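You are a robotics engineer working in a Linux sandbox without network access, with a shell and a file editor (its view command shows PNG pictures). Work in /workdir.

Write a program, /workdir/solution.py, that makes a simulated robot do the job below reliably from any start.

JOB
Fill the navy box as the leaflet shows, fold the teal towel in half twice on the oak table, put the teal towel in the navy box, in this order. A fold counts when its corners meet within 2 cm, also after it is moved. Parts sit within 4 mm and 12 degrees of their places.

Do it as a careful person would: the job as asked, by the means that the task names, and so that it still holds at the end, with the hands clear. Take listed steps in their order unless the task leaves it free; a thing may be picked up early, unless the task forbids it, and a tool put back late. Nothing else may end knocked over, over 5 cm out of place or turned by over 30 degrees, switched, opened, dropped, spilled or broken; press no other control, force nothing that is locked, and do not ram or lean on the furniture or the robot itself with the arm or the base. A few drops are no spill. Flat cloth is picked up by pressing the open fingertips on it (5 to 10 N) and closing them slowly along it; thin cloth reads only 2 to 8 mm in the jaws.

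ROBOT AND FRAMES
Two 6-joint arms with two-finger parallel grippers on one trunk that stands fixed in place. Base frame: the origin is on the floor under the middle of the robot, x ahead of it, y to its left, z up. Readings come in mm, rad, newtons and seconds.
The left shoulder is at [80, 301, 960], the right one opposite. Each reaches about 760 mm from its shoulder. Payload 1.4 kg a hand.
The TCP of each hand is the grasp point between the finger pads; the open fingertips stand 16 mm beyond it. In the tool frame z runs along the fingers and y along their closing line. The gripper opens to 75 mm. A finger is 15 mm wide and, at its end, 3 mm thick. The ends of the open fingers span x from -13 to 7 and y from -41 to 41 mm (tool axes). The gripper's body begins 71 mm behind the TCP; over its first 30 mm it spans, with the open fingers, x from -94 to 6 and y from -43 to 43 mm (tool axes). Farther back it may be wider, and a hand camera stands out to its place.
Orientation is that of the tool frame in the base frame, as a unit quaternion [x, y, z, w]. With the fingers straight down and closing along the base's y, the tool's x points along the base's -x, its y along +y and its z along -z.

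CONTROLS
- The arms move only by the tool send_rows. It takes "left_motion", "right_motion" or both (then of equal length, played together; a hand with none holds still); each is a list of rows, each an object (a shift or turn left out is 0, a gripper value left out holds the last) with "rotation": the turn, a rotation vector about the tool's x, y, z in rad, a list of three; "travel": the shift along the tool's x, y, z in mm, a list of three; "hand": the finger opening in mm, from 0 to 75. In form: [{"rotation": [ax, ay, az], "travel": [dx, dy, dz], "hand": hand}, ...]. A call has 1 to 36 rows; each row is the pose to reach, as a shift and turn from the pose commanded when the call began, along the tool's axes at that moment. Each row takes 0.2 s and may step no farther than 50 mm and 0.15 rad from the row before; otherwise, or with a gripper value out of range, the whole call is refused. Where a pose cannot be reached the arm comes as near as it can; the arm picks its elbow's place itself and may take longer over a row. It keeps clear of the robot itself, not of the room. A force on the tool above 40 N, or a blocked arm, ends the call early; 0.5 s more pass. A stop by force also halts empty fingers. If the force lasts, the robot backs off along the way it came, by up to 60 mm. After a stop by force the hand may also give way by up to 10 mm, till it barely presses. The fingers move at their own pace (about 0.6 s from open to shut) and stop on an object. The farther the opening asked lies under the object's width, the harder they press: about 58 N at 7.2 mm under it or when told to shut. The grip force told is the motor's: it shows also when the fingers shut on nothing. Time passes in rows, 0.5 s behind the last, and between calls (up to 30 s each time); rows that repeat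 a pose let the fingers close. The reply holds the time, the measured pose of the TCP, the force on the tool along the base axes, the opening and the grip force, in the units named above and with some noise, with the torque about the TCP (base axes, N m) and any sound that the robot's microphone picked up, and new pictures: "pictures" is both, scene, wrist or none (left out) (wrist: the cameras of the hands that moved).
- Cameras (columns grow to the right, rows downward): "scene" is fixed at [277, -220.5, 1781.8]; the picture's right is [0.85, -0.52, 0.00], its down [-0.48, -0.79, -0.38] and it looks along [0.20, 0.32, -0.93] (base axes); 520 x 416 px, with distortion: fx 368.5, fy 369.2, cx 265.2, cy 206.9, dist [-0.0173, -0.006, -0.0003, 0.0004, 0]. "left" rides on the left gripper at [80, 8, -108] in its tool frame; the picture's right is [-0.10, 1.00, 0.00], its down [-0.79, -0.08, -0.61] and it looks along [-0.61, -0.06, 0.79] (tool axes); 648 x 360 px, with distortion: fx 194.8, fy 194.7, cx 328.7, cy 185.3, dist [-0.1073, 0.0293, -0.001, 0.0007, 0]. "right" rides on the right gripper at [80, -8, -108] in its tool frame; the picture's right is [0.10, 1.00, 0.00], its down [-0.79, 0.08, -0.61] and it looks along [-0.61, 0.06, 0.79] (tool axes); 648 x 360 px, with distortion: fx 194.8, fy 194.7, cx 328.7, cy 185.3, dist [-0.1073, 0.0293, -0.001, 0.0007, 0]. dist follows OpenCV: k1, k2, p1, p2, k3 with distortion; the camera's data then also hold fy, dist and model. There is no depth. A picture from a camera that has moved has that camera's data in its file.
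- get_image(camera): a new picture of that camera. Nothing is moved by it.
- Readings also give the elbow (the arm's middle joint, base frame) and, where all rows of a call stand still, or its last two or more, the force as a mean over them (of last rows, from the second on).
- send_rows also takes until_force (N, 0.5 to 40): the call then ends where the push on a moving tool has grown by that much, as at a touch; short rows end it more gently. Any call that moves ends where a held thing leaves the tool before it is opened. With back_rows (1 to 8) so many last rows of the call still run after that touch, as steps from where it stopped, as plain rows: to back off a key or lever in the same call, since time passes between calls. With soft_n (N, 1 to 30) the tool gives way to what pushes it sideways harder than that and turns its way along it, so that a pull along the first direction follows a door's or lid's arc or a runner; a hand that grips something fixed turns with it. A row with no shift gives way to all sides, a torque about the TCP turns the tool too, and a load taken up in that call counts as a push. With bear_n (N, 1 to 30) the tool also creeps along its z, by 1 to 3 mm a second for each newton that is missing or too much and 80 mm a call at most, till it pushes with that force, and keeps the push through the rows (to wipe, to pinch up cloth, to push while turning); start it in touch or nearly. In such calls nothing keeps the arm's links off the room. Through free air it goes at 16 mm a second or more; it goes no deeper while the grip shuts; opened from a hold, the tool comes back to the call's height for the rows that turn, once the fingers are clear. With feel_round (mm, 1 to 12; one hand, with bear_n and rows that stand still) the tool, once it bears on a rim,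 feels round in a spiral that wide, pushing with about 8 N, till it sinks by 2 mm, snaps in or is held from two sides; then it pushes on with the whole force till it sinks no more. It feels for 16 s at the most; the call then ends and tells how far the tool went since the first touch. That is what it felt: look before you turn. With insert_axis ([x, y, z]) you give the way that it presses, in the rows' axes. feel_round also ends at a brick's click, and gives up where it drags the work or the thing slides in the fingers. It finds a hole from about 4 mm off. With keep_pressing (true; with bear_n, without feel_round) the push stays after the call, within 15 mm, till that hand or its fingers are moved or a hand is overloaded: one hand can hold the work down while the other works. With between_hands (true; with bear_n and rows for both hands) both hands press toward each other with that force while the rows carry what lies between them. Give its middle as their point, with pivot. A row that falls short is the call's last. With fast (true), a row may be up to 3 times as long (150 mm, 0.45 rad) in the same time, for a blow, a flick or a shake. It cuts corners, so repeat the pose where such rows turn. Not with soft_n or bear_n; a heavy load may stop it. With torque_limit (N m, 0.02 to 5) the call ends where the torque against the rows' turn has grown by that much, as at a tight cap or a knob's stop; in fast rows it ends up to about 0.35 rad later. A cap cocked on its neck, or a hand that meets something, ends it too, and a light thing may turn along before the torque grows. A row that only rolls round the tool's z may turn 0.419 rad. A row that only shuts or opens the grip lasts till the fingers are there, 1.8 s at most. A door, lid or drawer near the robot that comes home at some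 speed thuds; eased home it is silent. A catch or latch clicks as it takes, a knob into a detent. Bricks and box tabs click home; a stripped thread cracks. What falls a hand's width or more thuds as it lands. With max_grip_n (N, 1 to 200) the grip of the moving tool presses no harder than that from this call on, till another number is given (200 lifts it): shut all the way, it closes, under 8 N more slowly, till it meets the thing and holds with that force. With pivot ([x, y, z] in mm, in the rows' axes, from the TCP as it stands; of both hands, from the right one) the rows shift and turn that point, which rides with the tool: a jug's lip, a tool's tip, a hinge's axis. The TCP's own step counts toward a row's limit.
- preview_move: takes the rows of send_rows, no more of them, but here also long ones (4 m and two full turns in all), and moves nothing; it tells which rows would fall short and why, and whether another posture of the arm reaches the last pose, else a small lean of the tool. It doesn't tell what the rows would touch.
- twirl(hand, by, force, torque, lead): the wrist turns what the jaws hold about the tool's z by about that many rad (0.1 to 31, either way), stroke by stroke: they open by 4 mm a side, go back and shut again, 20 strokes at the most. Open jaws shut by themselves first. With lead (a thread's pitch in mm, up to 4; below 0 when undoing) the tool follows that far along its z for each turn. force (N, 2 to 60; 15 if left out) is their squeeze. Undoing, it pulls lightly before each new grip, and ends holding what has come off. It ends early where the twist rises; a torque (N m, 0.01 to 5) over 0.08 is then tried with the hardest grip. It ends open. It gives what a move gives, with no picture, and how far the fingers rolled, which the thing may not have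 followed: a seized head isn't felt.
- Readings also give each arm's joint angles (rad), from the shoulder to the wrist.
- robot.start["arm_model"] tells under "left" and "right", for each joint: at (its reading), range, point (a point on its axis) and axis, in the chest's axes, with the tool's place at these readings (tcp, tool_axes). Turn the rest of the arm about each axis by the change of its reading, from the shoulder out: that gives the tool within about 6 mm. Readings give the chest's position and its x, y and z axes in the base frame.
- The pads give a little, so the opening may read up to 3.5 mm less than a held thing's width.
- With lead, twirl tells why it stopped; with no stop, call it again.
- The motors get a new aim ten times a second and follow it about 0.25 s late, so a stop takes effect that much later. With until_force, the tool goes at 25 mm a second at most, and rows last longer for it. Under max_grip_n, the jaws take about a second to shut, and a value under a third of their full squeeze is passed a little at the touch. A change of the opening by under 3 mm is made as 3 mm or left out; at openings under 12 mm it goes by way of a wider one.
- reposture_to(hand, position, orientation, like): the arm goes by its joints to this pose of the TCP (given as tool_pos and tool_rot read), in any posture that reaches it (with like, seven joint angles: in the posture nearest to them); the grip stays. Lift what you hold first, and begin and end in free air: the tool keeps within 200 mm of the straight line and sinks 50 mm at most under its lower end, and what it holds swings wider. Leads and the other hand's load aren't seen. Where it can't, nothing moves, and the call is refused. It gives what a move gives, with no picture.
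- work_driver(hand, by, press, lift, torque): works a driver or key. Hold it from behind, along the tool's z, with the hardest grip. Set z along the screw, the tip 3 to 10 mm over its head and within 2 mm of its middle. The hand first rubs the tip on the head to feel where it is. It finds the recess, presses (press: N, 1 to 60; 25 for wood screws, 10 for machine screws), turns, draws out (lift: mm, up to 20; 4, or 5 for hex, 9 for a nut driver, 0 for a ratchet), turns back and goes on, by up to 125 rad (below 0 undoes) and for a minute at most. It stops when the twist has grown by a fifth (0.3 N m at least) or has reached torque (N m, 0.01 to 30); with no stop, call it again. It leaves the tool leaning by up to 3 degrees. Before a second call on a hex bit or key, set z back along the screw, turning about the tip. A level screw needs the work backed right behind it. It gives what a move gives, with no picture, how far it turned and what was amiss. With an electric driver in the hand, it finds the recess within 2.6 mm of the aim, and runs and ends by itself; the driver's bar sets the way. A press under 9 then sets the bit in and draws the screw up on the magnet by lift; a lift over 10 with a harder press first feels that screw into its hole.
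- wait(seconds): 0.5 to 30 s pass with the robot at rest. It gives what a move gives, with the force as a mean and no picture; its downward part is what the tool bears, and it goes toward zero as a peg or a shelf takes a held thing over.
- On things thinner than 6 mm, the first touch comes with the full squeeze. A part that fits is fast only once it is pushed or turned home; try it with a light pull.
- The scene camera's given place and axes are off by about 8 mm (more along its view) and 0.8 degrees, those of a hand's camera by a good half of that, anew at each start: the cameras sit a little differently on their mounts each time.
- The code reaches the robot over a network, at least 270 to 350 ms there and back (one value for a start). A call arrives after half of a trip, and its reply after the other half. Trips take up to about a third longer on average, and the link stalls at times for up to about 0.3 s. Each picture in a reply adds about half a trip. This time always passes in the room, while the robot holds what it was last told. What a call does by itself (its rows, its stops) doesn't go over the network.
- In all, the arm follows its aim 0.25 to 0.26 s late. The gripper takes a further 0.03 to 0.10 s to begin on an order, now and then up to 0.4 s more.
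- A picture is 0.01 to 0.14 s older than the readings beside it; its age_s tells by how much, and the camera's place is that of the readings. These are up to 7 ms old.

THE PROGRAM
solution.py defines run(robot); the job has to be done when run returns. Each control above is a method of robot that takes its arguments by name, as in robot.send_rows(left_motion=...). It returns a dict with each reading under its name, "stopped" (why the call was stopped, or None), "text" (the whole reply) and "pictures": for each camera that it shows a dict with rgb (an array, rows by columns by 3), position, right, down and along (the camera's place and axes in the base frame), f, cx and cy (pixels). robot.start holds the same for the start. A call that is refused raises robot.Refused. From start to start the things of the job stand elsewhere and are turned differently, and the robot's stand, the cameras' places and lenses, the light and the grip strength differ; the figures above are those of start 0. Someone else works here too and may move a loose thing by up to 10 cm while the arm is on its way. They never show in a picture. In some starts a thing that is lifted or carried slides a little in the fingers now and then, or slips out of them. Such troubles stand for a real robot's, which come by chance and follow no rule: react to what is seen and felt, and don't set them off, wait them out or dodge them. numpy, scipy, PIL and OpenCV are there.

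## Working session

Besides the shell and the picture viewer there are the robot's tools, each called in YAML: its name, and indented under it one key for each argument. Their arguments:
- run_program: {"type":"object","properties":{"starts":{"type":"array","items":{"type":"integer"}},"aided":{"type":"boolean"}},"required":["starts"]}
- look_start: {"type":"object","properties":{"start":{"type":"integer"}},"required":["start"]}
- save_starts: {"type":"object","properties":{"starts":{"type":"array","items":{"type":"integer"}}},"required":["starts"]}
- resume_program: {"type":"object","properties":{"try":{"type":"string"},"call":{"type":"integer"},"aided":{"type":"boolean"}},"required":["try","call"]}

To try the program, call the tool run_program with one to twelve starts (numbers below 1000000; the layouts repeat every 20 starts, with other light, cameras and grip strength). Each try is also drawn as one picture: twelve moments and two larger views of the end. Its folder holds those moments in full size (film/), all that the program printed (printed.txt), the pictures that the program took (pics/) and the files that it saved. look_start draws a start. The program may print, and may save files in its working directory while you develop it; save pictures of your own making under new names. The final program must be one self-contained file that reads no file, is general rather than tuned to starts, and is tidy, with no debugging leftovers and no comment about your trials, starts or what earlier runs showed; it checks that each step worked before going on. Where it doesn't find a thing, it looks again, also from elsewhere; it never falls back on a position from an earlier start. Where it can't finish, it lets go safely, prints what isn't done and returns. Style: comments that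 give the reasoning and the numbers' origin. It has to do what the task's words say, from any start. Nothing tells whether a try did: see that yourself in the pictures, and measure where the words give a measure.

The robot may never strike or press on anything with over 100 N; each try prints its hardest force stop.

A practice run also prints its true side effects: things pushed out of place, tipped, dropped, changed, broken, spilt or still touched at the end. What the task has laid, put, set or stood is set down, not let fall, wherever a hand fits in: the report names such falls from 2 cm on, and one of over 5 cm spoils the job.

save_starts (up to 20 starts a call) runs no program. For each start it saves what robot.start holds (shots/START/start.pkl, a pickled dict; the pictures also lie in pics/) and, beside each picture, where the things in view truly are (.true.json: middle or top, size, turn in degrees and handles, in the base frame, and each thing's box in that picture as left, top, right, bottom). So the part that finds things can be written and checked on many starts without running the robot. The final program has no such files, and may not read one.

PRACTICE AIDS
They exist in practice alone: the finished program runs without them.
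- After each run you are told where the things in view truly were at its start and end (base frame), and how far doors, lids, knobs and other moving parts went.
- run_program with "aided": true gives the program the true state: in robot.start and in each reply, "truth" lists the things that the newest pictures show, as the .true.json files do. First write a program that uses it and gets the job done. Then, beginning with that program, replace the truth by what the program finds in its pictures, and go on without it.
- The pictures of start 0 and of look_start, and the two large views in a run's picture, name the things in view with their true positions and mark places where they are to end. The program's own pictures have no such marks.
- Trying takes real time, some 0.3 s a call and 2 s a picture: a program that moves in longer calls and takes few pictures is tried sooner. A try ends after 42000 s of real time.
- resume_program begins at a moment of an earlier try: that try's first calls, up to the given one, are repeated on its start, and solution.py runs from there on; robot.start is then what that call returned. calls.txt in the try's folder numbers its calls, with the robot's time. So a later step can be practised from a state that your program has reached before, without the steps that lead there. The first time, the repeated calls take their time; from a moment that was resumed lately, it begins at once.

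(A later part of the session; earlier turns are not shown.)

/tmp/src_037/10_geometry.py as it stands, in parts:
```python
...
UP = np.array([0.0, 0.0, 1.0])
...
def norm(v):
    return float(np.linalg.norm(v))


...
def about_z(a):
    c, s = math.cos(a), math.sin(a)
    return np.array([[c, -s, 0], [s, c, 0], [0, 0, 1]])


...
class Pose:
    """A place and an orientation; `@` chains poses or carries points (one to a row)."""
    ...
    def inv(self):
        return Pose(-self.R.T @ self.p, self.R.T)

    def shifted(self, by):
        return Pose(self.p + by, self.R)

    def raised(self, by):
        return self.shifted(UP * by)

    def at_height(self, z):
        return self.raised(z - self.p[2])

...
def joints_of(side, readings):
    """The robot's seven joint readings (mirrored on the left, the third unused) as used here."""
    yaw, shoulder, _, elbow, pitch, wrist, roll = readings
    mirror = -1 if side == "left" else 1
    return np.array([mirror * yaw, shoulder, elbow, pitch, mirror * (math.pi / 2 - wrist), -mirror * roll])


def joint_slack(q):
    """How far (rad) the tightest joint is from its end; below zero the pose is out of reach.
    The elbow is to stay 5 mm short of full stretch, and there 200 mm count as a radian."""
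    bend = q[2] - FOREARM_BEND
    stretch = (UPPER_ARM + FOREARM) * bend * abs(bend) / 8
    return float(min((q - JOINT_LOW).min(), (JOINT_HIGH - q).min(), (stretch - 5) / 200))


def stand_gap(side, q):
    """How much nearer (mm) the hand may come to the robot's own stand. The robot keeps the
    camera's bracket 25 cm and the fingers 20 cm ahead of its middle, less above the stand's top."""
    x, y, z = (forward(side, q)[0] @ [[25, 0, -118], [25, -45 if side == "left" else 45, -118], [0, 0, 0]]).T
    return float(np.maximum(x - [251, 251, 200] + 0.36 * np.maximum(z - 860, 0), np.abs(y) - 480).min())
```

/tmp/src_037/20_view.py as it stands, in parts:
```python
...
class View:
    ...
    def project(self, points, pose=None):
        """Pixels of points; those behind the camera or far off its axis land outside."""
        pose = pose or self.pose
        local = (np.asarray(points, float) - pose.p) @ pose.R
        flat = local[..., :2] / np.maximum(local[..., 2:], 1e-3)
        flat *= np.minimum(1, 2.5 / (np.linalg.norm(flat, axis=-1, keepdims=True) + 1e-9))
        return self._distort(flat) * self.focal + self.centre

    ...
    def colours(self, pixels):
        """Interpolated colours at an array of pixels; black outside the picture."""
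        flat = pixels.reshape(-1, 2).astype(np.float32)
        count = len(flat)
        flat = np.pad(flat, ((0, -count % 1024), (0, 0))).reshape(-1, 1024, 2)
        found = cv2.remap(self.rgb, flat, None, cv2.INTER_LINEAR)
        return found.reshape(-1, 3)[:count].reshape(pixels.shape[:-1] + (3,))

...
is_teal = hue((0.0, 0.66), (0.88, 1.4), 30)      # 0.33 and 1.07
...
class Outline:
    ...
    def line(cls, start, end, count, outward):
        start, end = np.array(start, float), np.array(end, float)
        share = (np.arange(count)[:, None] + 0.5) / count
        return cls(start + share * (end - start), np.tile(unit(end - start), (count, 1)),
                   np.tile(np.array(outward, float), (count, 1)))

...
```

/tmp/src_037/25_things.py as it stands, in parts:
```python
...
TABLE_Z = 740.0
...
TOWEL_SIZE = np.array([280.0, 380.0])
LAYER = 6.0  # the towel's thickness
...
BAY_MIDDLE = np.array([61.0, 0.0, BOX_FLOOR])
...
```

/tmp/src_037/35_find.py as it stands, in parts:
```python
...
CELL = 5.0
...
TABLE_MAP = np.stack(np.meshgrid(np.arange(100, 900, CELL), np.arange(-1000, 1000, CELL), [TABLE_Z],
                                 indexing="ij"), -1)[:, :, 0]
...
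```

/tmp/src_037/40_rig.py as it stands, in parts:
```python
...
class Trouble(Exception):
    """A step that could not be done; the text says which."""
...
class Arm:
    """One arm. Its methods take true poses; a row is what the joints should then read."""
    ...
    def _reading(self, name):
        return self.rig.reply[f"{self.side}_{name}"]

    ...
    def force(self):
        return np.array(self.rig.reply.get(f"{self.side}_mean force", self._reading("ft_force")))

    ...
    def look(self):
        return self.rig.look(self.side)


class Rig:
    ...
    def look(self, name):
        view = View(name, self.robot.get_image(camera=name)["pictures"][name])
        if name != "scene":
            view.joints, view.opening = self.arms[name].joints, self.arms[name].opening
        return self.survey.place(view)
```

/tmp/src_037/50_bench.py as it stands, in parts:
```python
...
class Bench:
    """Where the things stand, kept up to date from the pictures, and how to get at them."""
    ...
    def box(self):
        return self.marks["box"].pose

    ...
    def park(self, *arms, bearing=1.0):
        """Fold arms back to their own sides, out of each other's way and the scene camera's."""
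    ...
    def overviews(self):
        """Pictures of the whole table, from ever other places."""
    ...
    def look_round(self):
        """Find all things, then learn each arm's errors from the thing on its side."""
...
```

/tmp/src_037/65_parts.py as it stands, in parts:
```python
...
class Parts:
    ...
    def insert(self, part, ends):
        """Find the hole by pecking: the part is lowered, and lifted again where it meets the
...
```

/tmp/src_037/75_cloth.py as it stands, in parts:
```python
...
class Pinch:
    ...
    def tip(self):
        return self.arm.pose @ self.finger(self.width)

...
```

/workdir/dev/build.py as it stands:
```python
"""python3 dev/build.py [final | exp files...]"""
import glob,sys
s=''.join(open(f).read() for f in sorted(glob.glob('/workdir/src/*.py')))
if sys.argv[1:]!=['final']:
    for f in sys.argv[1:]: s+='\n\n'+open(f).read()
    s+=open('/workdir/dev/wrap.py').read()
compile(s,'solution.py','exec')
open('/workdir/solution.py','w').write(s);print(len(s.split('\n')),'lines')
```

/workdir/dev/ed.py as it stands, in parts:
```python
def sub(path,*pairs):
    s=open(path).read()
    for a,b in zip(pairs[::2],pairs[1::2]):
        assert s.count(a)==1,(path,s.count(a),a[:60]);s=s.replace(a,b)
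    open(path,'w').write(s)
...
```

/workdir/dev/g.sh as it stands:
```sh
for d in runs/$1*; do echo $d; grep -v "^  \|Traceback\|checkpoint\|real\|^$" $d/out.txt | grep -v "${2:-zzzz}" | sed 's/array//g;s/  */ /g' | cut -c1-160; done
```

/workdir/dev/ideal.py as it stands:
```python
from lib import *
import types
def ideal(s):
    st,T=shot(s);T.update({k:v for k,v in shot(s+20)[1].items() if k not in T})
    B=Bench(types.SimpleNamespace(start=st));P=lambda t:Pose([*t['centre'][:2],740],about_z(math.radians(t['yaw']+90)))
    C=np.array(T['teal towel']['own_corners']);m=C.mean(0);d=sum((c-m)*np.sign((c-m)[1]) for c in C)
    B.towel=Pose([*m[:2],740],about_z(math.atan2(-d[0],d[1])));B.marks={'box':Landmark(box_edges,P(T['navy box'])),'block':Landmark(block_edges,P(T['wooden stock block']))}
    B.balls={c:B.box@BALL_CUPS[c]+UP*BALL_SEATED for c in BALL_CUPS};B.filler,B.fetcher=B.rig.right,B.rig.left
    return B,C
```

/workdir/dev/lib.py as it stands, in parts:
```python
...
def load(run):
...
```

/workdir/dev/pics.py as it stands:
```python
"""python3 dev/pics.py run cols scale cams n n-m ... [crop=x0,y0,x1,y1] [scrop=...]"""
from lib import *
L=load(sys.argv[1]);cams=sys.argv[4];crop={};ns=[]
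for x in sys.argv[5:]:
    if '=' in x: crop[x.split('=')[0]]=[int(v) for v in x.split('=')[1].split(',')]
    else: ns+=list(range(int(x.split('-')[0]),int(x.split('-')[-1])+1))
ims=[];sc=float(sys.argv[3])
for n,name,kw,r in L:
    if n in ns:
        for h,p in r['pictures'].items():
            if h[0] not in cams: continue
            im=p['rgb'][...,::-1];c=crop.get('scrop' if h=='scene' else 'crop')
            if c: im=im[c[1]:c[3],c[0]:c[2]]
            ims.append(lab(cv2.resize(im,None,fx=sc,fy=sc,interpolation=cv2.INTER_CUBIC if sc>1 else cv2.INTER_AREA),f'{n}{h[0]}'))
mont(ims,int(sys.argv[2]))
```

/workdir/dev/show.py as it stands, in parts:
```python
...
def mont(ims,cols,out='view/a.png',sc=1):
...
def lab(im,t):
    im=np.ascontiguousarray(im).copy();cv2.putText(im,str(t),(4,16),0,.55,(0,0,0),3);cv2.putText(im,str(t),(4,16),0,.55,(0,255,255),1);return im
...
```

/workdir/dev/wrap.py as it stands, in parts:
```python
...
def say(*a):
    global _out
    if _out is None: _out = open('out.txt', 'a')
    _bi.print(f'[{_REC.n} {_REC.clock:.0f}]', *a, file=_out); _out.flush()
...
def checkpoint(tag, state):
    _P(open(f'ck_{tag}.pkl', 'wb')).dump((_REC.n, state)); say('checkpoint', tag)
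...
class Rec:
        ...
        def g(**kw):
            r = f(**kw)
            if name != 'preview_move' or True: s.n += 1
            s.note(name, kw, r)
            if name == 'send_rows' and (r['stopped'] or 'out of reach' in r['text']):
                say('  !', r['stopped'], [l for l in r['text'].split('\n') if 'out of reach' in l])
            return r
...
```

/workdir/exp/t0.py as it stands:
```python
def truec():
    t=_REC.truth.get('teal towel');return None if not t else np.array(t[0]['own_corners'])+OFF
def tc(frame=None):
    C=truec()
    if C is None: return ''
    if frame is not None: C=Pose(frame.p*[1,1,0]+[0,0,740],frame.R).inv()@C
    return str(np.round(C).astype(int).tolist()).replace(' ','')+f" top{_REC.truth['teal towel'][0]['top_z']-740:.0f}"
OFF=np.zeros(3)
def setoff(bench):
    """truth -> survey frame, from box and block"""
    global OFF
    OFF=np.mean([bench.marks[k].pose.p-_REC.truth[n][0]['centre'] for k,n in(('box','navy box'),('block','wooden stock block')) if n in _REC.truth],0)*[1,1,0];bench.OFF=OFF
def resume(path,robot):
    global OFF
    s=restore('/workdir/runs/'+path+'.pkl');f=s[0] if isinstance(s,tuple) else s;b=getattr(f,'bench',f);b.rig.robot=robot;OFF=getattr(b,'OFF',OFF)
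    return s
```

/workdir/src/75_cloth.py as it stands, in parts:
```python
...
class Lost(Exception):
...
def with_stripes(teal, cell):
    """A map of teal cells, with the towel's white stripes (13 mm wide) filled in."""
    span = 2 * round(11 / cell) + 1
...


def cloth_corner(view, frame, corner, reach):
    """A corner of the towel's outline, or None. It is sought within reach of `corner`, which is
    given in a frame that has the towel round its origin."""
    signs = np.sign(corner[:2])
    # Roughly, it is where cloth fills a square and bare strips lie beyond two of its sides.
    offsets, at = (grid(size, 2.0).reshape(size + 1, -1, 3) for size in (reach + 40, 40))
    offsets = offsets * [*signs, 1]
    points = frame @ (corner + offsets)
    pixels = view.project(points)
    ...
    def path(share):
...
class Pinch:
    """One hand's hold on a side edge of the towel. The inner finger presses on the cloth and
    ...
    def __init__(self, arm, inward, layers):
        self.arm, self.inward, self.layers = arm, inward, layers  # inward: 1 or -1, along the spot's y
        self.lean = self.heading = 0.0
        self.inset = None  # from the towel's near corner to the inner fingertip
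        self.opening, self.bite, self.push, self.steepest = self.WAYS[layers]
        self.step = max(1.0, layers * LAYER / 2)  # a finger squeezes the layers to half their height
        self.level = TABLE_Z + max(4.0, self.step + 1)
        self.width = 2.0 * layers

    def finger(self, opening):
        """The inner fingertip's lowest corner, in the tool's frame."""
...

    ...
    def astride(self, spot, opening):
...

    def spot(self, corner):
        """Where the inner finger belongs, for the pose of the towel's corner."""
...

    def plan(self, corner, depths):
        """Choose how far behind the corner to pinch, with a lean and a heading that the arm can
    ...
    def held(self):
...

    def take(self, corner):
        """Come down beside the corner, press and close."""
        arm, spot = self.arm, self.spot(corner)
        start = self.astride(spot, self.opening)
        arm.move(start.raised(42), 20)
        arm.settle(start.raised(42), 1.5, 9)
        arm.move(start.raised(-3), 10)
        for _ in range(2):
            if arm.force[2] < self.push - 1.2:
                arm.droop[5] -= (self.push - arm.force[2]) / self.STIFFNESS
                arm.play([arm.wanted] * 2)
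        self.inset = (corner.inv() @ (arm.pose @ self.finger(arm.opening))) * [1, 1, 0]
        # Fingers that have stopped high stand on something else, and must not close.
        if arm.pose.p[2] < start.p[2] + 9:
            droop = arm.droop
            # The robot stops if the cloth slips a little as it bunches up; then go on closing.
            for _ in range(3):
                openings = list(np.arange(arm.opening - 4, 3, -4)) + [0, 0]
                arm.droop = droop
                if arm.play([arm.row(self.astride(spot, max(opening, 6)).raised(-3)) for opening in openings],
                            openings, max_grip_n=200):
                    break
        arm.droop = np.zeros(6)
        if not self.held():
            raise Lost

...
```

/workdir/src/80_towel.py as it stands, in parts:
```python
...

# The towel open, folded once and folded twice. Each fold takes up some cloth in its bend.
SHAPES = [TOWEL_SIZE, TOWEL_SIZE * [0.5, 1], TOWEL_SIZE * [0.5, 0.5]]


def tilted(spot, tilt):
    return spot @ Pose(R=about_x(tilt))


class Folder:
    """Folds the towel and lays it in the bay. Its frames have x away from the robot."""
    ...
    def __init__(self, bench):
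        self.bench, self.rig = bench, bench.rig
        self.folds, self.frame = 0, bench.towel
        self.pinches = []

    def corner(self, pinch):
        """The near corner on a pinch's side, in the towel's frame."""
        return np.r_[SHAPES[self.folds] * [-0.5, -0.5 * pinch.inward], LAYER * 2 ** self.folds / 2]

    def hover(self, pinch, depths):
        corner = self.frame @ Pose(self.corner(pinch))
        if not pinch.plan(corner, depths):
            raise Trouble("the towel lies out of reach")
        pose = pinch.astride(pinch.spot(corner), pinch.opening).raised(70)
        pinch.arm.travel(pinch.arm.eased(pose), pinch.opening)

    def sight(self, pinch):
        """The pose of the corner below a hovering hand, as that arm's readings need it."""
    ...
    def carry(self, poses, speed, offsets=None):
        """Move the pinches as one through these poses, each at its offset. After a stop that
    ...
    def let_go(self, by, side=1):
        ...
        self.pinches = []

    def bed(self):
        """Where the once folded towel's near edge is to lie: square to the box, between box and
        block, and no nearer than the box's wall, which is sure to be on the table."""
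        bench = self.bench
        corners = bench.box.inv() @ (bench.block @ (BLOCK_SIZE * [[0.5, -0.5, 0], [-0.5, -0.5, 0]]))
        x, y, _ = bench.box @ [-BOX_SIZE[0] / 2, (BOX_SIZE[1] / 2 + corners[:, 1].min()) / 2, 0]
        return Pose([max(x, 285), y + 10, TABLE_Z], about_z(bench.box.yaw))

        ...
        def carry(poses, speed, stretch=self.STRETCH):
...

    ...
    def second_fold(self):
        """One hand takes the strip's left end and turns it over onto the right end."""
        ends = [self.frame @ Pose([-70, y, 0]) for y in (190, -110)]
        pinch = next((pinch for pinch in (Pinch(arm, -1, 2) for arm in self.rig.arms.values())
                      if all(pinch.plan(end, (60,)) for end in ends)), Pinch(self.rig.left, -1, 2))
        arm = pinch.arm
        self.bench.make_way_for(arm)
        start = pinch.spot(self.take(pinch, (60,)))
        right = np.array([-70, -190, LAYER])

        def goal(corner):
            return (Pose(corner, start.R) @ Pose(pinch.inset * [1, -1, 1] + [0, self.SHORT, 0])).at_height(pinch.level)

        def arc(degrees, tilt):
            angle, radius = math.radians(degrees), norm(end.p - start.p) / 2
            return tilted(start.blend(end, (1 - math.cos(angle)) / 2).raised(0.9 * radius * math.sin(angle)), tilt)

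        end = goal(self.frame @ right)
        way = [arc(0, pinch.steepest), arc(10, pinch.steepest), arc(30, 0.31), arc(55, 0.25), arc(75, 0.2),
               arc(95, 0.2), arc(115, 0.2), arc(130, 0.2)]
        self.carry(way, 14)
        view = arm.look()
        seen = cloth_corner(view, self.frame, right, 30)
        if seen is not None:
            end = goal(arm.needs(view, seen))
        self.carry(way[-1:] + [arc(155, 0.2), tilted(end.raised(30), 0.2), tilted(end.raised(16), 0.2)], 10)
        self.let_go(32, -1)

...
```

```bash
cd /workdir && python3 - <<'E'
import sys;sys.path.insert(0,'dev')
from ed import *
sub('src/75_cloth.py','''def cloth_corner(''','''def cloth_outline(view, rise):
    """The smallest oblong round the cloth in a picture, `rise` over the table: its pose, with x
    away from the robot, its size and the share of it that is filled. None if there is too little."""
    teal = ndimage.binary_opening(is_teal(view.colours(view.project(TABLE_MAP + UP * rise))), np.ones((2, 2)))
    patches = ndimage.label(with_stripes(teal, CELL))[0]
    cells = TABLE_MAP[patches == np.bincount(patches[patches > 0], minlength=1).argmax()]
    if not 0.15 < len(cells) * CELL ** 2 / TOWEL_SIZE.prod() < 1.3:
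        return None
    middle, size, degrees = cv2.minAreaRect(np.float32(cells[:, :2]))
    quarters = round(degrees / 90)
    size = np.array(size)[::-1 if quarters % 2 else 1] + CELL / 2
    pose = Pose([*middle, TABLE_Z], about_z(math.radians(degrees - 90 * quarters)))
    return pose, size, len(cells) * CELL ** 2 / size.prod()


def cloth_corner(''',
'''        self.inset = None  # from the towel's near corner to the inner fingertip
''','''        self.inset = None  # from the towel's near corner to the inner fingertip
        self.origin = None  # the spot where it took hold
''','''        arm, spot = self.arm, self.spot(corner)
        start = self.astride(spot, self.opening)
''','''        arm, spot = self.arm, self.spot(corner)
        self.origin, start = spot, self.astride(spot, self.opening)
''')
sub('src/80_towel.py','''# The towel open, folded once and folded twice. Each fold takes up some cloth in its bend.
SHAPES = [TOWEL_SIZE, TOWEL_SIZE * [0.5, 1], TOWEL_SIZE * [0.5, 0.5]]


''','','''        self.folds, self.frame = 0, bench.towel
        self.pinches = []
''','''        self.frame, self.size = bench.towel, TOWEL_SIZE  # the oblong round the towel
        self.pinches = []

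    def find(self):
        """Look for the towel anew. An arm may hide a part of it, so the fullest outline counts."""
        best = None
        for view in self.bench.overviews():
            outline = cloth_outline(view, 2 * LAYER)
            if outline and (best is None or outline[2] > best[2]):
                best = outline
            if best and best[2] > 0.85:
                break
        if best is None:
            raise Trouble("cannot find the towel")
        self.frame, self.size, _ = best
''','SHAPES[self.folds] * [-0.5, -0.5 * pinch.inward], LAYER * 2 ** self.folds / 2]','self.size * [-0.5, -0.5 * pinch.inward], LAYER * pinch.layers / 2]',
'''        if not pinch.plan(corner, depths):
            raise Trouble("the towel lies out of reach")
        self.pinches.append(pinch)
        pinch.take(corner)
        return corner
''','''        if not pinch.plan(corner, depths):
            raise Trouble("the towel lies out of reach")
        self.pinches.append(pinch)
        pinch.take(corner)
        return pinch.spot(corner)
''','start = pinch.spot(self.take(pinch, (60,)))\n        right','start = self.take(pinch, (60,))\n        right',
'start = pinch.spot(self.take(pinch, (60,)))\n        end = pinch.spot(bench.box @ Pose(BAY_MIDDLE + self.corner(pinch)))','start = self.take(pinch, (60,))\n        end = pinch.spot(bench.box @ Pose(BAY_MIDDLE - [*TOWEL_SIZE / 4, 0]))',
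'''    def bed(self):''','''    def put_down(self):
        """Give up: what the hands still hold is laid down where they took it."""
        tracks = {pinch.arm: (pinch.arm.line(pinch.arm.wanted, pinch.rows([pinch.origin.raised(12)])[0], 14), 0)
                  for pinch in self.pinches if pinch.held()}
        if tracks:
            self.rig.play(tracks)
        if self.pinches:
            self.let_go(40)

    def bed(self):''')
E
cat > exp/t1.py <<'E'
def rel(a):
    C=truec();d=np.round(C-C[2]).astype(int);sp=max(norm((C[i]-C[j])[:2]) for i,j in a)
    return f"NL{d[0,:2].tolist()} NR{d[1,:2].tolist()} FL{d[3,:2].tolist()} z{np.round(C[:,2]-740).astype(int).tolist()} ** {sp:.0f}".replace(', ',',')
F1=[(0,3),(1,2)];F2=list(itertools.combinations(range(4),2))
_take=Pinch.take
def take(self,corner):
    C=truec();e=min(C-corner.p,key=lambda v:norm(v[:2]))
    try: _take(self,corner)
    finally: say(' take',self.arm.side[0],self.layers,'err',e[:2].round(),'inset',self.inset[:2].round(),'tip',(corner.inv()@self.tip)[:2].round(),'op',self.arm.opening,'F',self.arm.force[2].round(),f'{self.lean:.2f}/{self.heading}')
Pinch.take=take
_foot=Folder.foot
def foot(self,guess,reach):
    r=_foot(self,guess,reach);C=truec();fr=r or guess
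    say(' foot',None if r is None else (self.bed().inv()@r.p)[:2].round(),np.round(fr.inv()@C[[3,2]])[:,:2].tolist());return r
Folder.foot=foot
def stage(f,k):
    try: (f.first_fold,f.second_fold,f.lay_in_box)[k]()
    except Lost: say('LOST');f.put_down();f.find();raise
    f.find();C=truec()
    ex=''
    if k==0:
        d=np.round(C[0]-C[3]),np.round(C[1]-C[2]);ex=f'L{d[0][:2]} R{d[1][:2]} gap{(f.bench.box.inv()@C[1:3])[:,1].min()-125:.0f}'
    else: ex=rel(F2)
    if k==2: ex+=f' bay{(f.bench.box.inv()@f.frame.p-BAY_MIDDLE)[:2].round()}'
    say('STAGE',k,f.size.round(),ex);checkpoint(f'f{k+1}',f)
def run(robot):
    bench=Bench(robot);bench.look_round();setoff(bench);checkpoint('look',bench)
    f=Folder(bench);f.find();say('open',f.size.round())
    for k in range(3): stage(f,k)
E
cat > dev/t_dry.py <<'E'
"""kinematic dry run of the towel steps: least slack / room per stage"""
from ideal import *
import lib
G=lib.__dict__
for s in [int(a) for a in sys.argv[1:]] or range(20):
  o=[]
  for d in (0,95):
    B,C=ideal(s);rig=B.rig;rig.reply=dict(rig.reply);W=[9,999,0]
    def play(tracks,**kw):
        for arm,(rows,op) in tracks.items():
            for q in rows:
                W[0]=min(W[0],joint_slack(q));W[1]=min(W[1],stand_gap(arm.side,q))
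            for a,b in zip([arm.wanted]+list(rows),rows): W[2]=max(W[2],np.abs(a-b).max())
            arm.wanted=rows[-1]
            if op is not None: rig.reply[arm.side+'_gripper_width']=max(3,np.ravel(op)[-1])
        return True
    rig.play=play;Arm.joints=property(lambda a:a.__dict__.get('wanted') if 'wanted' in a.__dict__ else joints_of(a.side,a._reading('joint angles')))
    Arm.look=lambda a:None;Arm.needs=lambda a,v,x:x;rig.robot.wait=lambda **k:0
    G['cloth_corner']=lambda v,fr,c,r:fr@c
    f=Folder(B);foot=f.bed()@Pose([d,-10,0]);f.foot=lambda g,r:foot.at_height(g.p[2])
    for k,(step,fr,size) in enumerate(((f.first_fold,Pose([*C.mean(0)[:2],740],B.towel.R),TOWEL_SIZE),(f.second_fold,foot@Pose([70,0,0]),TOWEL_SIZE*[.5,1]),(f.lay_in_box,foot@Pose([70,-95,0]),TOWEL_SIZE/2))):
        B.park();W[:]=9,999,0;f.frame,f.size=fr,size
        try: step();o.append(f'{W[0]:5.2f},{W[1]:3.0f},{W[2]:.2f}')
        except Trouble as e: o.append(str(e));f.pinches=[]
  print(s,*o,sep=' | ')
E
python3 dev/t_dry.py
```

```text
0 |  0.02, 16,0.20 |  0.08, 17,0.11 |  0.02, 18,0.11 |  0.02, 16,0.20 |  0.00, 18,0.10 |  0.02, 19,0.11
1 |  0.02,  9,0.24 |  0.39, 15,0.11 |  0.02, 18,0.11 |  0.02,  9,0.24 |  0.07, 17,0.10 |  0.02, 19,0.12
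2 |  0.02,  1,0.14 |  0.34, 15,0.12 |  0.31, 17,0.12 |  0.02,  1,0.14 |  0.07, 17,0.11 |  0.14, 17,0.10
3 |  0.03, 18,0.20 |  0.20, 16,0.12 |  0.02, 17,0.12 |  0.02, 18,0.20 |  0.00, 18,0.10 |  0.02, 19,0.13
4 |  0.02,  6,0.14 |  0.51, 13,0.11 |  0.26, 17,0.12 |  0.02,  6,0.14 |  0.17, 17,0.11 |  0.03, 18,0.14
5 |  0.02, 17,0.22 |  0.08, 16,0.11 |  0.02, 17,0.16 |  0.02, 17,0.22 |  0.01, 18,0.11 |  0.02, 18,0.14
6 |  0.02, 16,0.19 |  0.08, 16,0.11 |  0.02, 17,0.16 |  0.02, 16,0.19 |  0.01, 18,0.11 |  0.02, 18,0.14
7 |  0.01,  2,0.17 |  0.50, 18,0.13 |  0.01, 10,0.16 |  0.02,  8,0.17 |  0.47, 19,0.13 |  0.01, 12,0.17
8 |  0.02,  9,0.28 |  0.39, 14,0.11 |  0.10, 17,0.12 |  0.02, 15,0.28 |  0.09, 17,0.11 |  0.10, 18,0.11
9 |  0.02,  5,0.18 |  0.51, 13,0.11 |  0.05, 17,0.12 |  0.02,  5,0.18 |  0.18, 17,0.11 |  0.03, 18,0.15
10 |  0.02, 17,0.29 |  0.08, 16,0.11 |  0.02, 16,0.16 |  0.02, 17,0.29 |  0.01, 18,0.11 |  0.02, 18,0.13
11 |  0.03,  9,0.16 |  0.40, 14,0.11 |  0.10, 17,0.12 |  0.03, 14,0.16 |  0.06, 17,0.11 |  0.10, 18,0.11
12 |  0.03,  9,0.18 |  0.51, 13,0.11 |  0.05, 17,0.12 |  0.03, 14,0.18 |  0.17, 17,0.11 |  0.02, 18,0.14
13 |  0.02, 18,0.23 |  0.19, 15,0.11 |  0.02, 17,0.12 |  0.02, 18,0.23 |  0.01, 18,0.10 |  0.02, 19,0.12
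14 |  0.03,  9,0.24 |  0.40, 14,0.11 |  0.10, 17,0.12 |  0.03, 18,0.24 |  0.06, 17,0.11 |  0.10, 18,0.11
15 |  0.02,  7,0.17 |  0.51, 13,0.10 |  0.26, 17,0.11 |  0.02,  7,0.17 |  0.22, 16,0.10 |  0.03, 18,0.13
16 |  0.03,  9,0.17 |  0.40, 14,0.11 |  0.10, 17,0.12 |  0.03, 15,0.17 |  0.06, 17,0.11 |  0.10, 18,0.11
17 |  0.02, 18,0.26 |  0.07, 16,0.10 |  0.02, 17,0.10 |  0.02, 18,0.26 |  0.01, 19,0.10 |  0.02, 19,0.12
18 |  0.03, 16,0.18 |  0.08, 16,0.11 |  0.02, 17,0.16 |  0.03, 16,0.18 |  0.01, 18,0.11 |  0.02, 18,0.14
19 |  0.02, -2,0.17 |  0.51, 13,0.11 |  0.26, 18,0.12 |  0.02, -2,0.17 |  0.20, 16,0.11 |  0.02, 18,0.16
```

```bash
cd /workdir && python3 dev/build.py exp/t0.py exp/t1.py
```

```text
2268 lines
```

run_program:
  starts: [7,13,17,19]
  aided: true

```text
start 7: the program ran to its end; ended at 203 s after 94 calls; force stops 0; side effects: none; picture: runs/038_start7/film.png
truly, at the start (base frame, mm): white gift ball middle [679.0, 74.0, 761.0], turned -90.0 degrees; yellow gift ball middle [656.0, -32.0, 761.0], turned 56.0 degrees; pink gift ball middle [439.0, 84.0, 761.0], turned -15.0 degrees; orange golf tee middle [280.0, -72.0, 781.0], turned -88.0 degrees; orange golf tee middle [315.0, -70.0, 781.0], turned -88.0 degrees; orange golf tee middle [351.0, -68.0, 781.0], turned -88.0 degrees; orange golf tee middle [387.0, -67.0, 781.0], turned -88.0 degrees; silver pitch repairer middle [435.0, -65.0, 782.0], turned -88.0 degrees; red ball marker middle [485.0, -63.0, 766.0], turned -88.0 degrees; teal towel middle [435.0, -338.0, 743.0], its own corners [[302.0, -132.0, 743.0], [282.0, -512.0, 743.0], [559.0, -538.0, 743.0], [580.0, -158.0, 745.0]], 100% lying open; oak table top [590.0, -350.0, 740.0], turned -90.0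 degrees; navy box top [511.0, -685.0, 746.0], turned -90.0 degrees; wooden stock block middle [384.0, -30.0, 751.0], turned -88.0 degrees
truly, at the end (base frame, mm): white gift ball middle [679.0, 74.0, 761.0], turned -90.0 degrees; yellow gift ball middle [656.0, -32.0, 761.0], turned 56.0 degrees; pink gift ball middle [439.0, 84.0, 761.0], turned -15.0 degrees; orange golf tee middle [280.0, -72.0, 781.0], turned -88.0 degrees; orange golf tee middle [315.0, -70.0, 781.0], turned -88.0 degrees; orange golf tee middle [351.0, -68.0, 781.0], turned -88.0 degrees; orange golf tee middle [387.0, -67.0, 781.0], turned -88.0 degrees; silver pitch repairer middle [435.0, -65.0, 782.0], turned -88.0 degrees; red ball marker middle [485.0, -63.0, 766.0], turned -88.0 degrees; teal towel middle [520.0, -687.0, 760.0], its own corners [[444.0, -775.0, 758.0], [464.0, -786.0, 749.0], [485.0, -788.0, 749.0], [447.0, -756.0, 763.0]], 27% lying open; oak table top [590.0, -350.0, 740.0], turned -90.0 degrees; navy box top [511.0, -685.0, 746.0], turned -90.0 degrees; navy box middle [450.0, -685.0, 757.0], turned -90.0 degrees

start 13: the program ran to its end; ended at 199 s after 90 calls; force stops 0; side effects: none; picture: runs/038_start13/film.png
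truly, at the start (base frame, mm): white gift ball middle [630.0, 428.0, 761.0], turned -135.0 degrees; yellow gift ball middle [341.0, 489.0, 761.0], turned 105.0 degrees; pink gift ball middle [379.0, 405.0, 773.0], turned -93.0 degrees; orange golf tee middle [344.0, 337.0, 781.0], turned -93.0 degrees; orange golf tee middle [379.0, 336.0, 781.0], turned -93.0 degrees; orange golf tee middle [415.0, 334.0, 781.0], turned -93.0 degrees; orange golf tee middle [451.0, 332.0, 781.0], turned -93.0 degrees; silver pitch repairer middle [499.0, 329.0, 782.0], turned -93.0 degrees; red ball marker middle [549.0, 326.0, 766.0], turned -93.0 degrees; teal towel middle [563.0, 71.0, 743.0], its own corners [[404.0, 256.0, 743.0], [435.0, -123.0, 743.0], [713.0, -110.0, 743.0], [682.0, 269.0, 745.0]], 100% lying open; oak table top [640.0, 50.0, 740.0], turned -90.0 degrees; navy box top [561.0, -285.0, 746.0], turned -90.0 degrees; navy box middle [500.0, -285.0, 757.0], turned -90.0 degrees; wooden stock block middle [452.0, 369.0, 751.0], turned -93.0 degrees
truly, at the end (base frame, mm): white gift ball middle [630.0, 428.0, 761.0], turned -135.0 degrees; yellow gift ball middle [341.0, 489.0, 761.0], turned 105.0 degrees; pink gift ball middle [379.0, 405.0, 773.0], turned -93.0 degrees; orange golf tee middle [344.0, 337.0, 781.0], turned -93.0 degrees; orange golf tee middle [379.0, 336.0, 781.0], turned -93.0 degrees; orange golf tee middle [415.0, 334.0, 781.0], turned -93.0 degrees; orange golf tee middle [451.0, 332.0, 781.0], turned -93.0 degrees; silver pitch repairer middle [499.0, 329.0, 782.0], turned -93.0 degrees; red ball marker middle [549.0, 326.0, 766.0], turned -93.0 degrees; teal towel middle [555.0, -292.0, 758.0], its own corners [[494.0, -392.0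, 763.0], [504.0, -392.0, 755.0], [503.0, -392.0, 749.0], [498.0, -377.0, 770.0]], 27% lying open; oak table top [640.0, 50.0, 740.0], turned -90.0 degrees; navy box top [561.0, -285.0, 746.0], turned -90.0 degrees; wooden stock block middle [452.0, 369.0, 751.0], turned -93.0 degrees; navy box middle [500.0, -285.0, 757.0], turned -90.0 degrees

start 17: the program ran to its end; ended at 205 s after 90 calls; force stops 0; side effects: none; picture: runs/038_start17/film.png
truly, at the start (base frame, mm): white gift ball middle [365.0, 292.0, 761.0], turned -100.0 degrees; yellow gift ball middle [588.0, 487.0, 761.0], turned 61.0 degrees; pink gift ball middle [456.0, 528.0, 761.0], turned -142.0 degrees; orange golf tee middle [443.0, 314.0, 781.0], turned -85.0 degrees; orange golf tee middle [478.0, 318.0, 781.0], turned -85.0 degrees; orange golf tee middle [513.0, 321.0, 781.0], turned -85.0 degrees; orange golf tee middle [549.0, 324.0, 781.0], turned -85.0 degrees; silver pitch repairer middle [597.0, 327.0, 782.0], turned -85.0 degrees; red ball marker middle [647.0, 332.0, 766.0], turned -85.0 degrees; teal towel middle [576.0, 66.0, 743.0], its own corners [[437.0, 267.0, 743.0], [429.0, -113.0, 743.0], [706.0, -129.0, 743.0], [714.0, 251.0, 745.0]], 100% lying open; oak table top [690.0, 50.0, 740.0], turned -90.0 degrees; navy box top [611.0, -285.0, 746.0], turned -90.0 degrees; navy box middle [550.0, -285.0, 757.0], turned -90.0 degrees; wooden stock block middle [545.0, 360.0, 751.0], turned -85.0 degrees
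truly, at the end (base frame, mm): white gift ball middle [365.0, 292.0, 761.0], turned -100.0 degrees; yellow gift ball middle [588.0, 487.0, 761.0], turned 61.0 degrees; pink gift ball middle [456.0, 528.0, 761.0], turned -142.0 degrees; orange golf tee middle [443.0, 314.0, 781.0], turned -85.0 degrees; orange golf tee middle [478.0, 318.0, 781.0], turned -85.0 degrees; orange golf tee middle [513.0, 321.0, 781.0], turned -85.0 degrees; orange golf tee middle [549.0, 324.0, 781.0], turned -85.0 degrees; silver pitch repairer middle [597.0, 327.0, 782.0], turned -85.0 degrees; red ball marker middle [647.0, 332.0, 766.0], turned -85.0 degrees; teal towel middle [617.0, -289.0, 759.0], its own corners [[548.0, -379.0, 761.0], [560.0, -377.0, 753.0], [552.0, -371.0, 749.0], [552.0, -371.0, 769.0]], 27% lying open; oak table top [690.0, 50.0, 740.0], turned -90.0 degrees; navy box top [611.0, -287.0, 746.0], turned -90.0 degrees; wooden stock block middle [545.0, 360.0, 751.0], turned -85.0 degrees; navy box middle [550.0, -287.0, 757.0], turned -90.0 degrees

start 19: the program ran to its end; ended at 196 s after 89 calls; force stops 0; side effects: none; picture: runs/038_start19/film.png
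truly, at the start (base frame, mm): white gift ball middle [636.0, 490.0, 761.0], turned 135.0 degrees; yellow gift ball middle [420.0, 573.0, 761.0], turned -119.0 degrees; pink gift ball middle [538.0, 363.0, 761.0], turned -115.0 degrees; orange golf tee middle [230.0, 382.0, 781.0], turned -87.0 degrees; orange golf tee middle [265.0, 385.0, 781.0], turned -87.0 degrees; orange golf tee middle [301.0, 387.0, 781.0], turned -87.0 degrees; orange golf tee middle [337.0, 388.0, 781.0], turned -87.0 degrees; silver pitch repairer middle [385.0, 390.0, 782.0], turned -87.0 degrees; red ball marker middle [435.0, 392.0, 766.0], turned -87.0 degrees; teal towel middle [389.0, 139.0, 743.0], its own corners [[238.0, 331.0, 743.0], [253.0, -49.0, 743.0], [531.0, -48.0, 743.0], [516.0, 332.0, 745.0]], 100% lying open; oak table top [540.0, 100.0, 740.0], turned -90.0 degrees; navy box top [461.0, -235.0, 746.0], turned -90.0 degrees; wooden stock block middle [334.0, 425.0, 751.0], turned -87.0 degrees; navy box middle [400.0, -235.0, 757.0], turned -90.0 degrees
truly, at the end (base frame, mm): white gift ball middle [636.0, 490.0, 761.0], turned 135.0 degrees; yellow gift ball middle [420.0, 573.0, 761.0], turned -119.0 degrees; pink gift ball middle [538.0, 363.0, 761.0], turned -115.0 degrees; orange golf tee middle [230.0, 382.0, 781.0], turned -87.0 degrees; orange golf tee middle [265.0, 385.0, 781.0], turned -87.0 degrees; orange golf tee middle [301.0, 387.0, 781.0], turned -87.0 degrees; orange golf tee middle [337.0, 388.0, 781.0], turned -87.0 degrees; silver pitch repairer middle [385.0, 390.0, 782.0], turned -87.0 degrees; red ball marker middle [435.0, 392.0, 766.0], turned -87.0 degrees; teal towel middle [451.0, -231.0, 759.0], its own corners [[398.0, -334.0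, 764.0], [406.0, -331.0, 752.0], [406.0, -321.0, 749.0], [401.0, -328.0, 770.0]], 26% lying open; oak table top [540.0, 100.0, 740.0], turned -90.0 degrees; navy box top [461.0, -235.0, 746.0], turned -90.0 degrees; wooden stock block middle [334.0, 425.0, 751.0], turned -87.0 degrees; navy box middle [400.0, -235.0, 757.0], turned -90.0 degrees
```

```bash
cd /workdir && sh dev/g.sh 038
```

```text
runs/038_start13
[31 66] open [286. 386.]
[39 84] take l 1 err [0. 2.] inset [ 11. -35.] tip [ 16. -33.] op 4.2 F 7.0 0.20/0.0
[45 98] take r 1 err [ 2. -3.] inset [12. 38.] tip [17. 33.] op 4.2 F 3.0 0.20/0.0
[51 111] foot None [[-26.0, 184.0], [10.0, -195.0]]
[54 114] foot [ 25. -17.] [[-24.0, 190.0], [2.0, -190.0]]
[57 117] foot [ 14. -18.] [[-1.0, 191.0], [3.0, -190.0]]
[62 129] STAGE 0 [148. 376.] L[ -3. -20.] R[3. 1.] gap28
[68 142] take l 2 err [0. 2.] inset [ 57. -39.] tip [ 64. -40.] op 8.0 F 1.0 0.20/0.0
[75 161] STAGE 1 [148. 192.] NL[-8,-3] NR[3,1] FL[-1,10] z[20,9,3,25] ** 15
[83 179] take r 4 err [ 4. -3.] inset [59. 43.] tip [74. 48.] op 12.9 F 4.0 0.20/0.0
[90 199] STAGE 2 [154. 205.] NL[-9,0] NR[1,0] FL[-5,15] z[23,15,9,30] ** 16 bay[-5. -9.]
runs/038_start17
[31 66] open [284. 385.]
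[38 83] take l 1 err [6. 2.] inset [ 10. -36.] tip [ 13. -32.] op 4.0 F 4.0 0.20/0.0
[44 96] take r 1 err [-2. -4.] inset [11. 36.] tip [16. 34.] op 4.2 F 4.0 0.20/0.0
[50 109] foot [ 37. -17.] [[-31.0, 188.0], [-4.0, -192.0]]
[53 112] foot [ 30. -20.] [[-13.0, 189.0], [-2.0, -192.0]]
[56 115] foot [ 23. -22.] [[4.0, 191.0], [-3.0, -190.0]]
[61 128] STAGE 0 [151. 377.] L[ -2. -24.] R[5. 2.] gap18
[68 143] take l 2 err [5. 3.] inset [ 59. -39.] tip [ 67. -39.] op 9.0 F 3.0 0.20/0.0
[75 161] STAGE 1 [142. 188.] NL[-2,-1] NR[5,1] FL[2,9] z[22,9,3,26] ** 11
[83 184] take r 4 err [ 7. -3.] inset [60. 42.] tip [69. 48.] op 8.2 F 5.0 0.20/0.0
[90 204] STAGE 2 [162. 202.] NL[-4,-8] NR[8,-6] FL[0,0] z[21,13,9,29] ** 12 bay[11. -8.]
runs/038_start19
[31 64] open [291. 381.]
[38 80] take l 1 err [5. 5.] inset [ 11. -36.] tip [ 11. -34.] op 3.9 F 2.0 -0.20/0.0
[45 94] take r 1 err [ 3. -3.] inset [ 9. 37.] tip [ 7. 34.] op 3.9 F 5.0 -0.25/0.0
[51 106] foot [-6. -8.] [[3.0, 192.0], [2.0, -189.0]]
[54 110] foot [-4. -8.] [[2.0, 191.0], [2.0, -189.0]]
[57 112] foot [-4. -8.] [[2.0, 191.0], [2.0, -189.0]]
[62 124] STAGE 0 [148. 378.] L[ -4. -22.] R[5. 2.] gap40
[68 137] take l 2 err [0. 4.] inset [ 59. -41.] tip [ 63. -35.] op 8.2 F 5.0 0.20/0.0
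[75 154] STAGE 1 [147. 187.] NL[1,-1] NR[5,1] FL[6,7] z[22,9,3,26] ** 9
[82 176] take r 4 err [ 3. -2.] inset [59. 41.] tip [70. 48.] op 8.1 F 4.0 0.20/0.0
[89 195] STAGE 2 [159. 201.] NL[-8,-13] NR[0,-10] FL[-5,-7] z[24,12,9,30] ** 15 bay[-7. 4.]
runs/038_start7
[35 71] open [283. 387.]
[43 91] take l 1 err [-2. 1.] inset [ 12. -38.] tip [ 16. -36.] op 4.1 F 3.0 0.20/0.0
[48 102] take r 1 err [ 2. -1.] inset [10. 36.] tip [14. 31.] op 4.1 F 2.0 0.15/0.0
[54 115] foot None [[-19.0, 191.0], [2.0, -190.0]]
[57 118] foot [ 16. -12.] [[-7.0, 192.0], [3.0, -189.0]]
[60 121] foot [ 15. -13.] [[-4.0, 192.0], [2.0, -189.0]]
[65 135] STAGE 0 [142. 379.] L[ -5. -15.] R[ 2. -3.] gap34
[72 150] take r 2 err [1. 1.] inset [ 59. -40.] tip [ 66. -36.] op 5.8 F 6.0 0.20/0.0
[79 166] STAGE 1 [142. 188.] NL[-12,2] NR[3,-4] FL[-6,17] z[20,8,3,24] ** 23
[87 182] take r 4 err [3. 7.] inset [60. 41.] tip [66. 39.] op 11.9 F 6.0 0.20/0.0
[94 202] STAGE 2 [157. 202.] NL[-41,13] NR[-21,2] FL[-38,32] z[18,9,9,23] ** 50 bay[11. -4.]
```

```bash
cd /workdir && python3 dev/pics.py 038_start7 3 0.62 lr 63-64 67-68 74-75 82-83 ; cat runs/038_start7/calls.txt | sed -n 66,95p | cut -c1-100; ls runs/038_start7/film
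```

```text
66 139.9 s send_rows
67 140.3 s get_image
68 141.9 s send_rows
69 143.9 s send_rows
70 145.2 s send_rows
71 146.4 s send_rows
72 149.9 s send_rows
73 155.6 s send_rows
74 155.8 s get_image
75 159.1 s send_rows
76 160.8 s send_rows
77 163.0 s send_rows
78 165.9 s send_rows
79 166.2 s get_image
80 169.8 s send_rows
81 170.2 s get_image
82 171.8 s send_rows
83 173.6 s send_rows
84 175.7 s send_rows
85 176.9 s send_rows
86 178.2 s send_rows
87 182.0 s send_rows
88 186.1 s send_rows
89 189.4 s send_rows
90 194.9 s send_rows
91 196.5 s send_rows
92 198.8 s send_rows
93 202.1 s send_rows
94 202.4 s get_image
00_0s.png
01_18s.png
02_38s.png
03_61s.png
04_73s.png
05_86s.png
06_97s.png
07_115s.png
08_136s.png
09_166s.png
10_186s.png
11_203s.png
```

View /workdir/runs/038_start7/film.png

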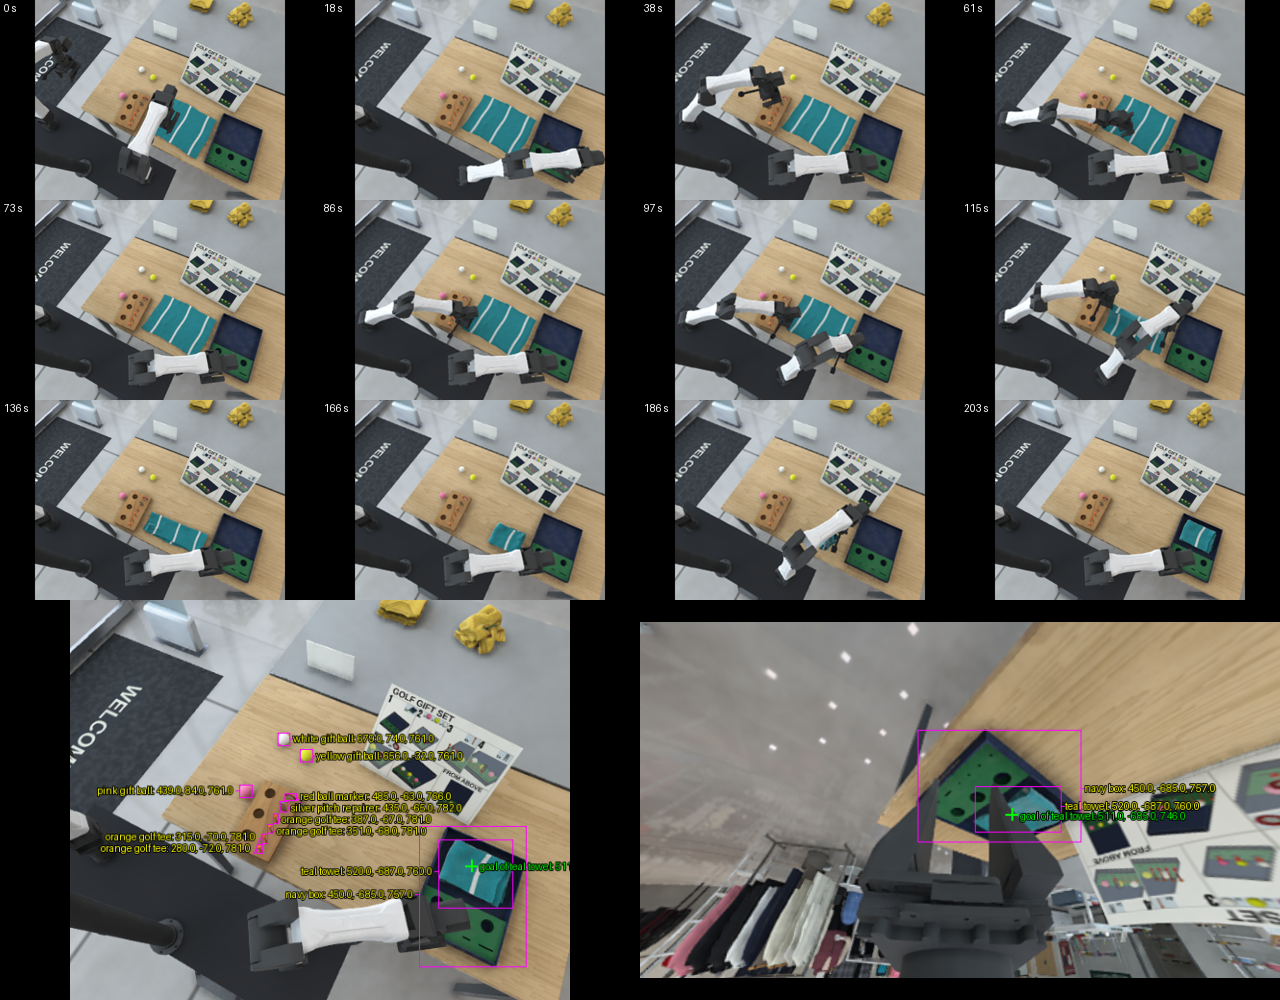

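```bash
cd /workdir && python3 - <<'E'
import sys;sys.path.insert(0,'dev')
from lib import *
for run,rng in(('038_start7',range(70,94)),('038_start13',range(80,89))):
    L=load(run);print(run,[(n,r['right_gripper_width'],round(r['right_finger_force'])) for n,nm,kw,r in L if n in rng and nm=='send_rows'])
L=load('038_start7');ims=[]
for n,nm,kw,r in L:
    if n in(63,67,74,81) and nm=='get_image':
        for h,p in r['pictures'].items(): ims.append(lab(p['rgb'][:260,100:560,::-1].copy(),str(n)))
im=cv2.imread('runs/038_start7/film/11_203s.png');print(im.shape)
ims.append(cv2.resize(im[200:330,310:480],(460,352))[:260])
mont(ims,2)
E
```

```text
038_start7 [(70, 46.4, 0), (71, 46.4, 0), (72, 5.8, 36), (73, 5.2, 58), (75, 5.2, 58), (76, 36.0, 0), (77, 36.0, 0), (78, 36.0, 0), (80, 51.9, 0), (82, 51.9, 0), (83, 51.9, 0), (84, 52.2, 0), (85, 51.9, 0), (86, 51.9, 0), (87, 11.9, 51), (88, 11.3, 48), (89, 9.0, 58), (90, 8.1, 54), (91, 40.3, 0), (92, 40.3, 0), (93, 40.3, 0)]
038_start13 [(80, 51.4, 0), (81, 51.4, 0), (82, 51.4, 0), (83, 12.9, 52), (84, 12.6, 52), (85, 12.6, 51), (86, 12.6, 52), (87, 39.5, 0), (88, 39.5, 0)]
(400, 640, 3)
```

View /workdir/view/a.png

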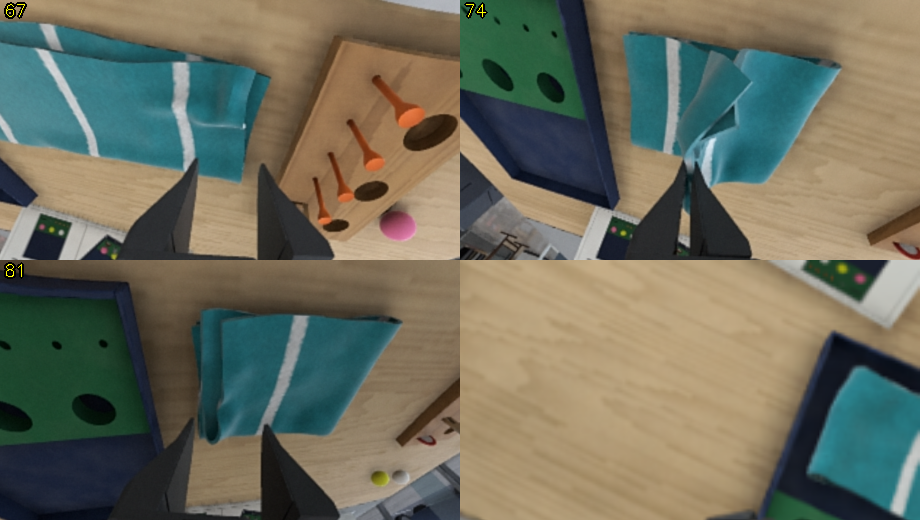

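```bash
cd /workdir && grep -h checkpoint runs/038*/out.txt | tr '\n' ' '; cat > exp/p.py <<'E'
def run(robot):
    f=resume('038_start17/ck_f2',robot);b=f.bench
    for ways,step in (((52,42,10,.52),12),((52,42,12,.62),18),((68,56,12,.55),18),((44,34,12,.7),18)):
        Pinch.WAYS[4]=ways;p=Pinch(b.filler,1,4);p.step=step;p.level=TABLE_Z+step+1;p.held=lambda:1.4<p.arm.opening<22
        say('---',ways,step)
        start=f.take(p,(60,));p.arm.look();say('tipz',p.tip[2]-740,(p.arm.pose@(p.finger(p.arm.opening)*[1,-1,1]))[2]-740)
        def way(frame,*points): return [tilted(frame@Pose([0,y,z]),t) for y,z,t in points]
        f.carry(way(start,(0,0,ways[3]),(3,30,.44),(30,110,.26),(50,200,.17)),14);p.arm.look();say('up',p.arm.opening,rel(F2))
        end=start.at_height(748).shifted([0,5,0])
        f.carry(way(start,(50,200,.17))+way(end,(148,200,.17)),20)
        f.carry(way(end,(148,200,.17),(138,150,.17),(93,115,.2),(25,55,.26),(0,22,.26)),11);p.arm.look();say('down',p.arm.opening,rel(F2))
        f.let_go(32);f.find();say('end',f.size,rel(F2))
E
python3 dev/build.py exp/t0.py exp/t1.py exp/p.py
```

```text
[30 66] checkpoint look [62 129] checkpoint f1 [75 161] checkpoint f2 [90 199] checkpoint f3 [30 66] checkpoint look [61 128] checkpoint f1 [75 161] checkpoint f2 [90 204] checkpoint f3 [30 64] checkpoint look [62 124] checkpoint f1 [75 154] checkpoint f2 [89 195] checkpoint f3 [34 71] checkpoint look [65 135] checkpoint f1 [79 166] checkpoint f2 [94 202] checkpoint f3 2282 lines
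```

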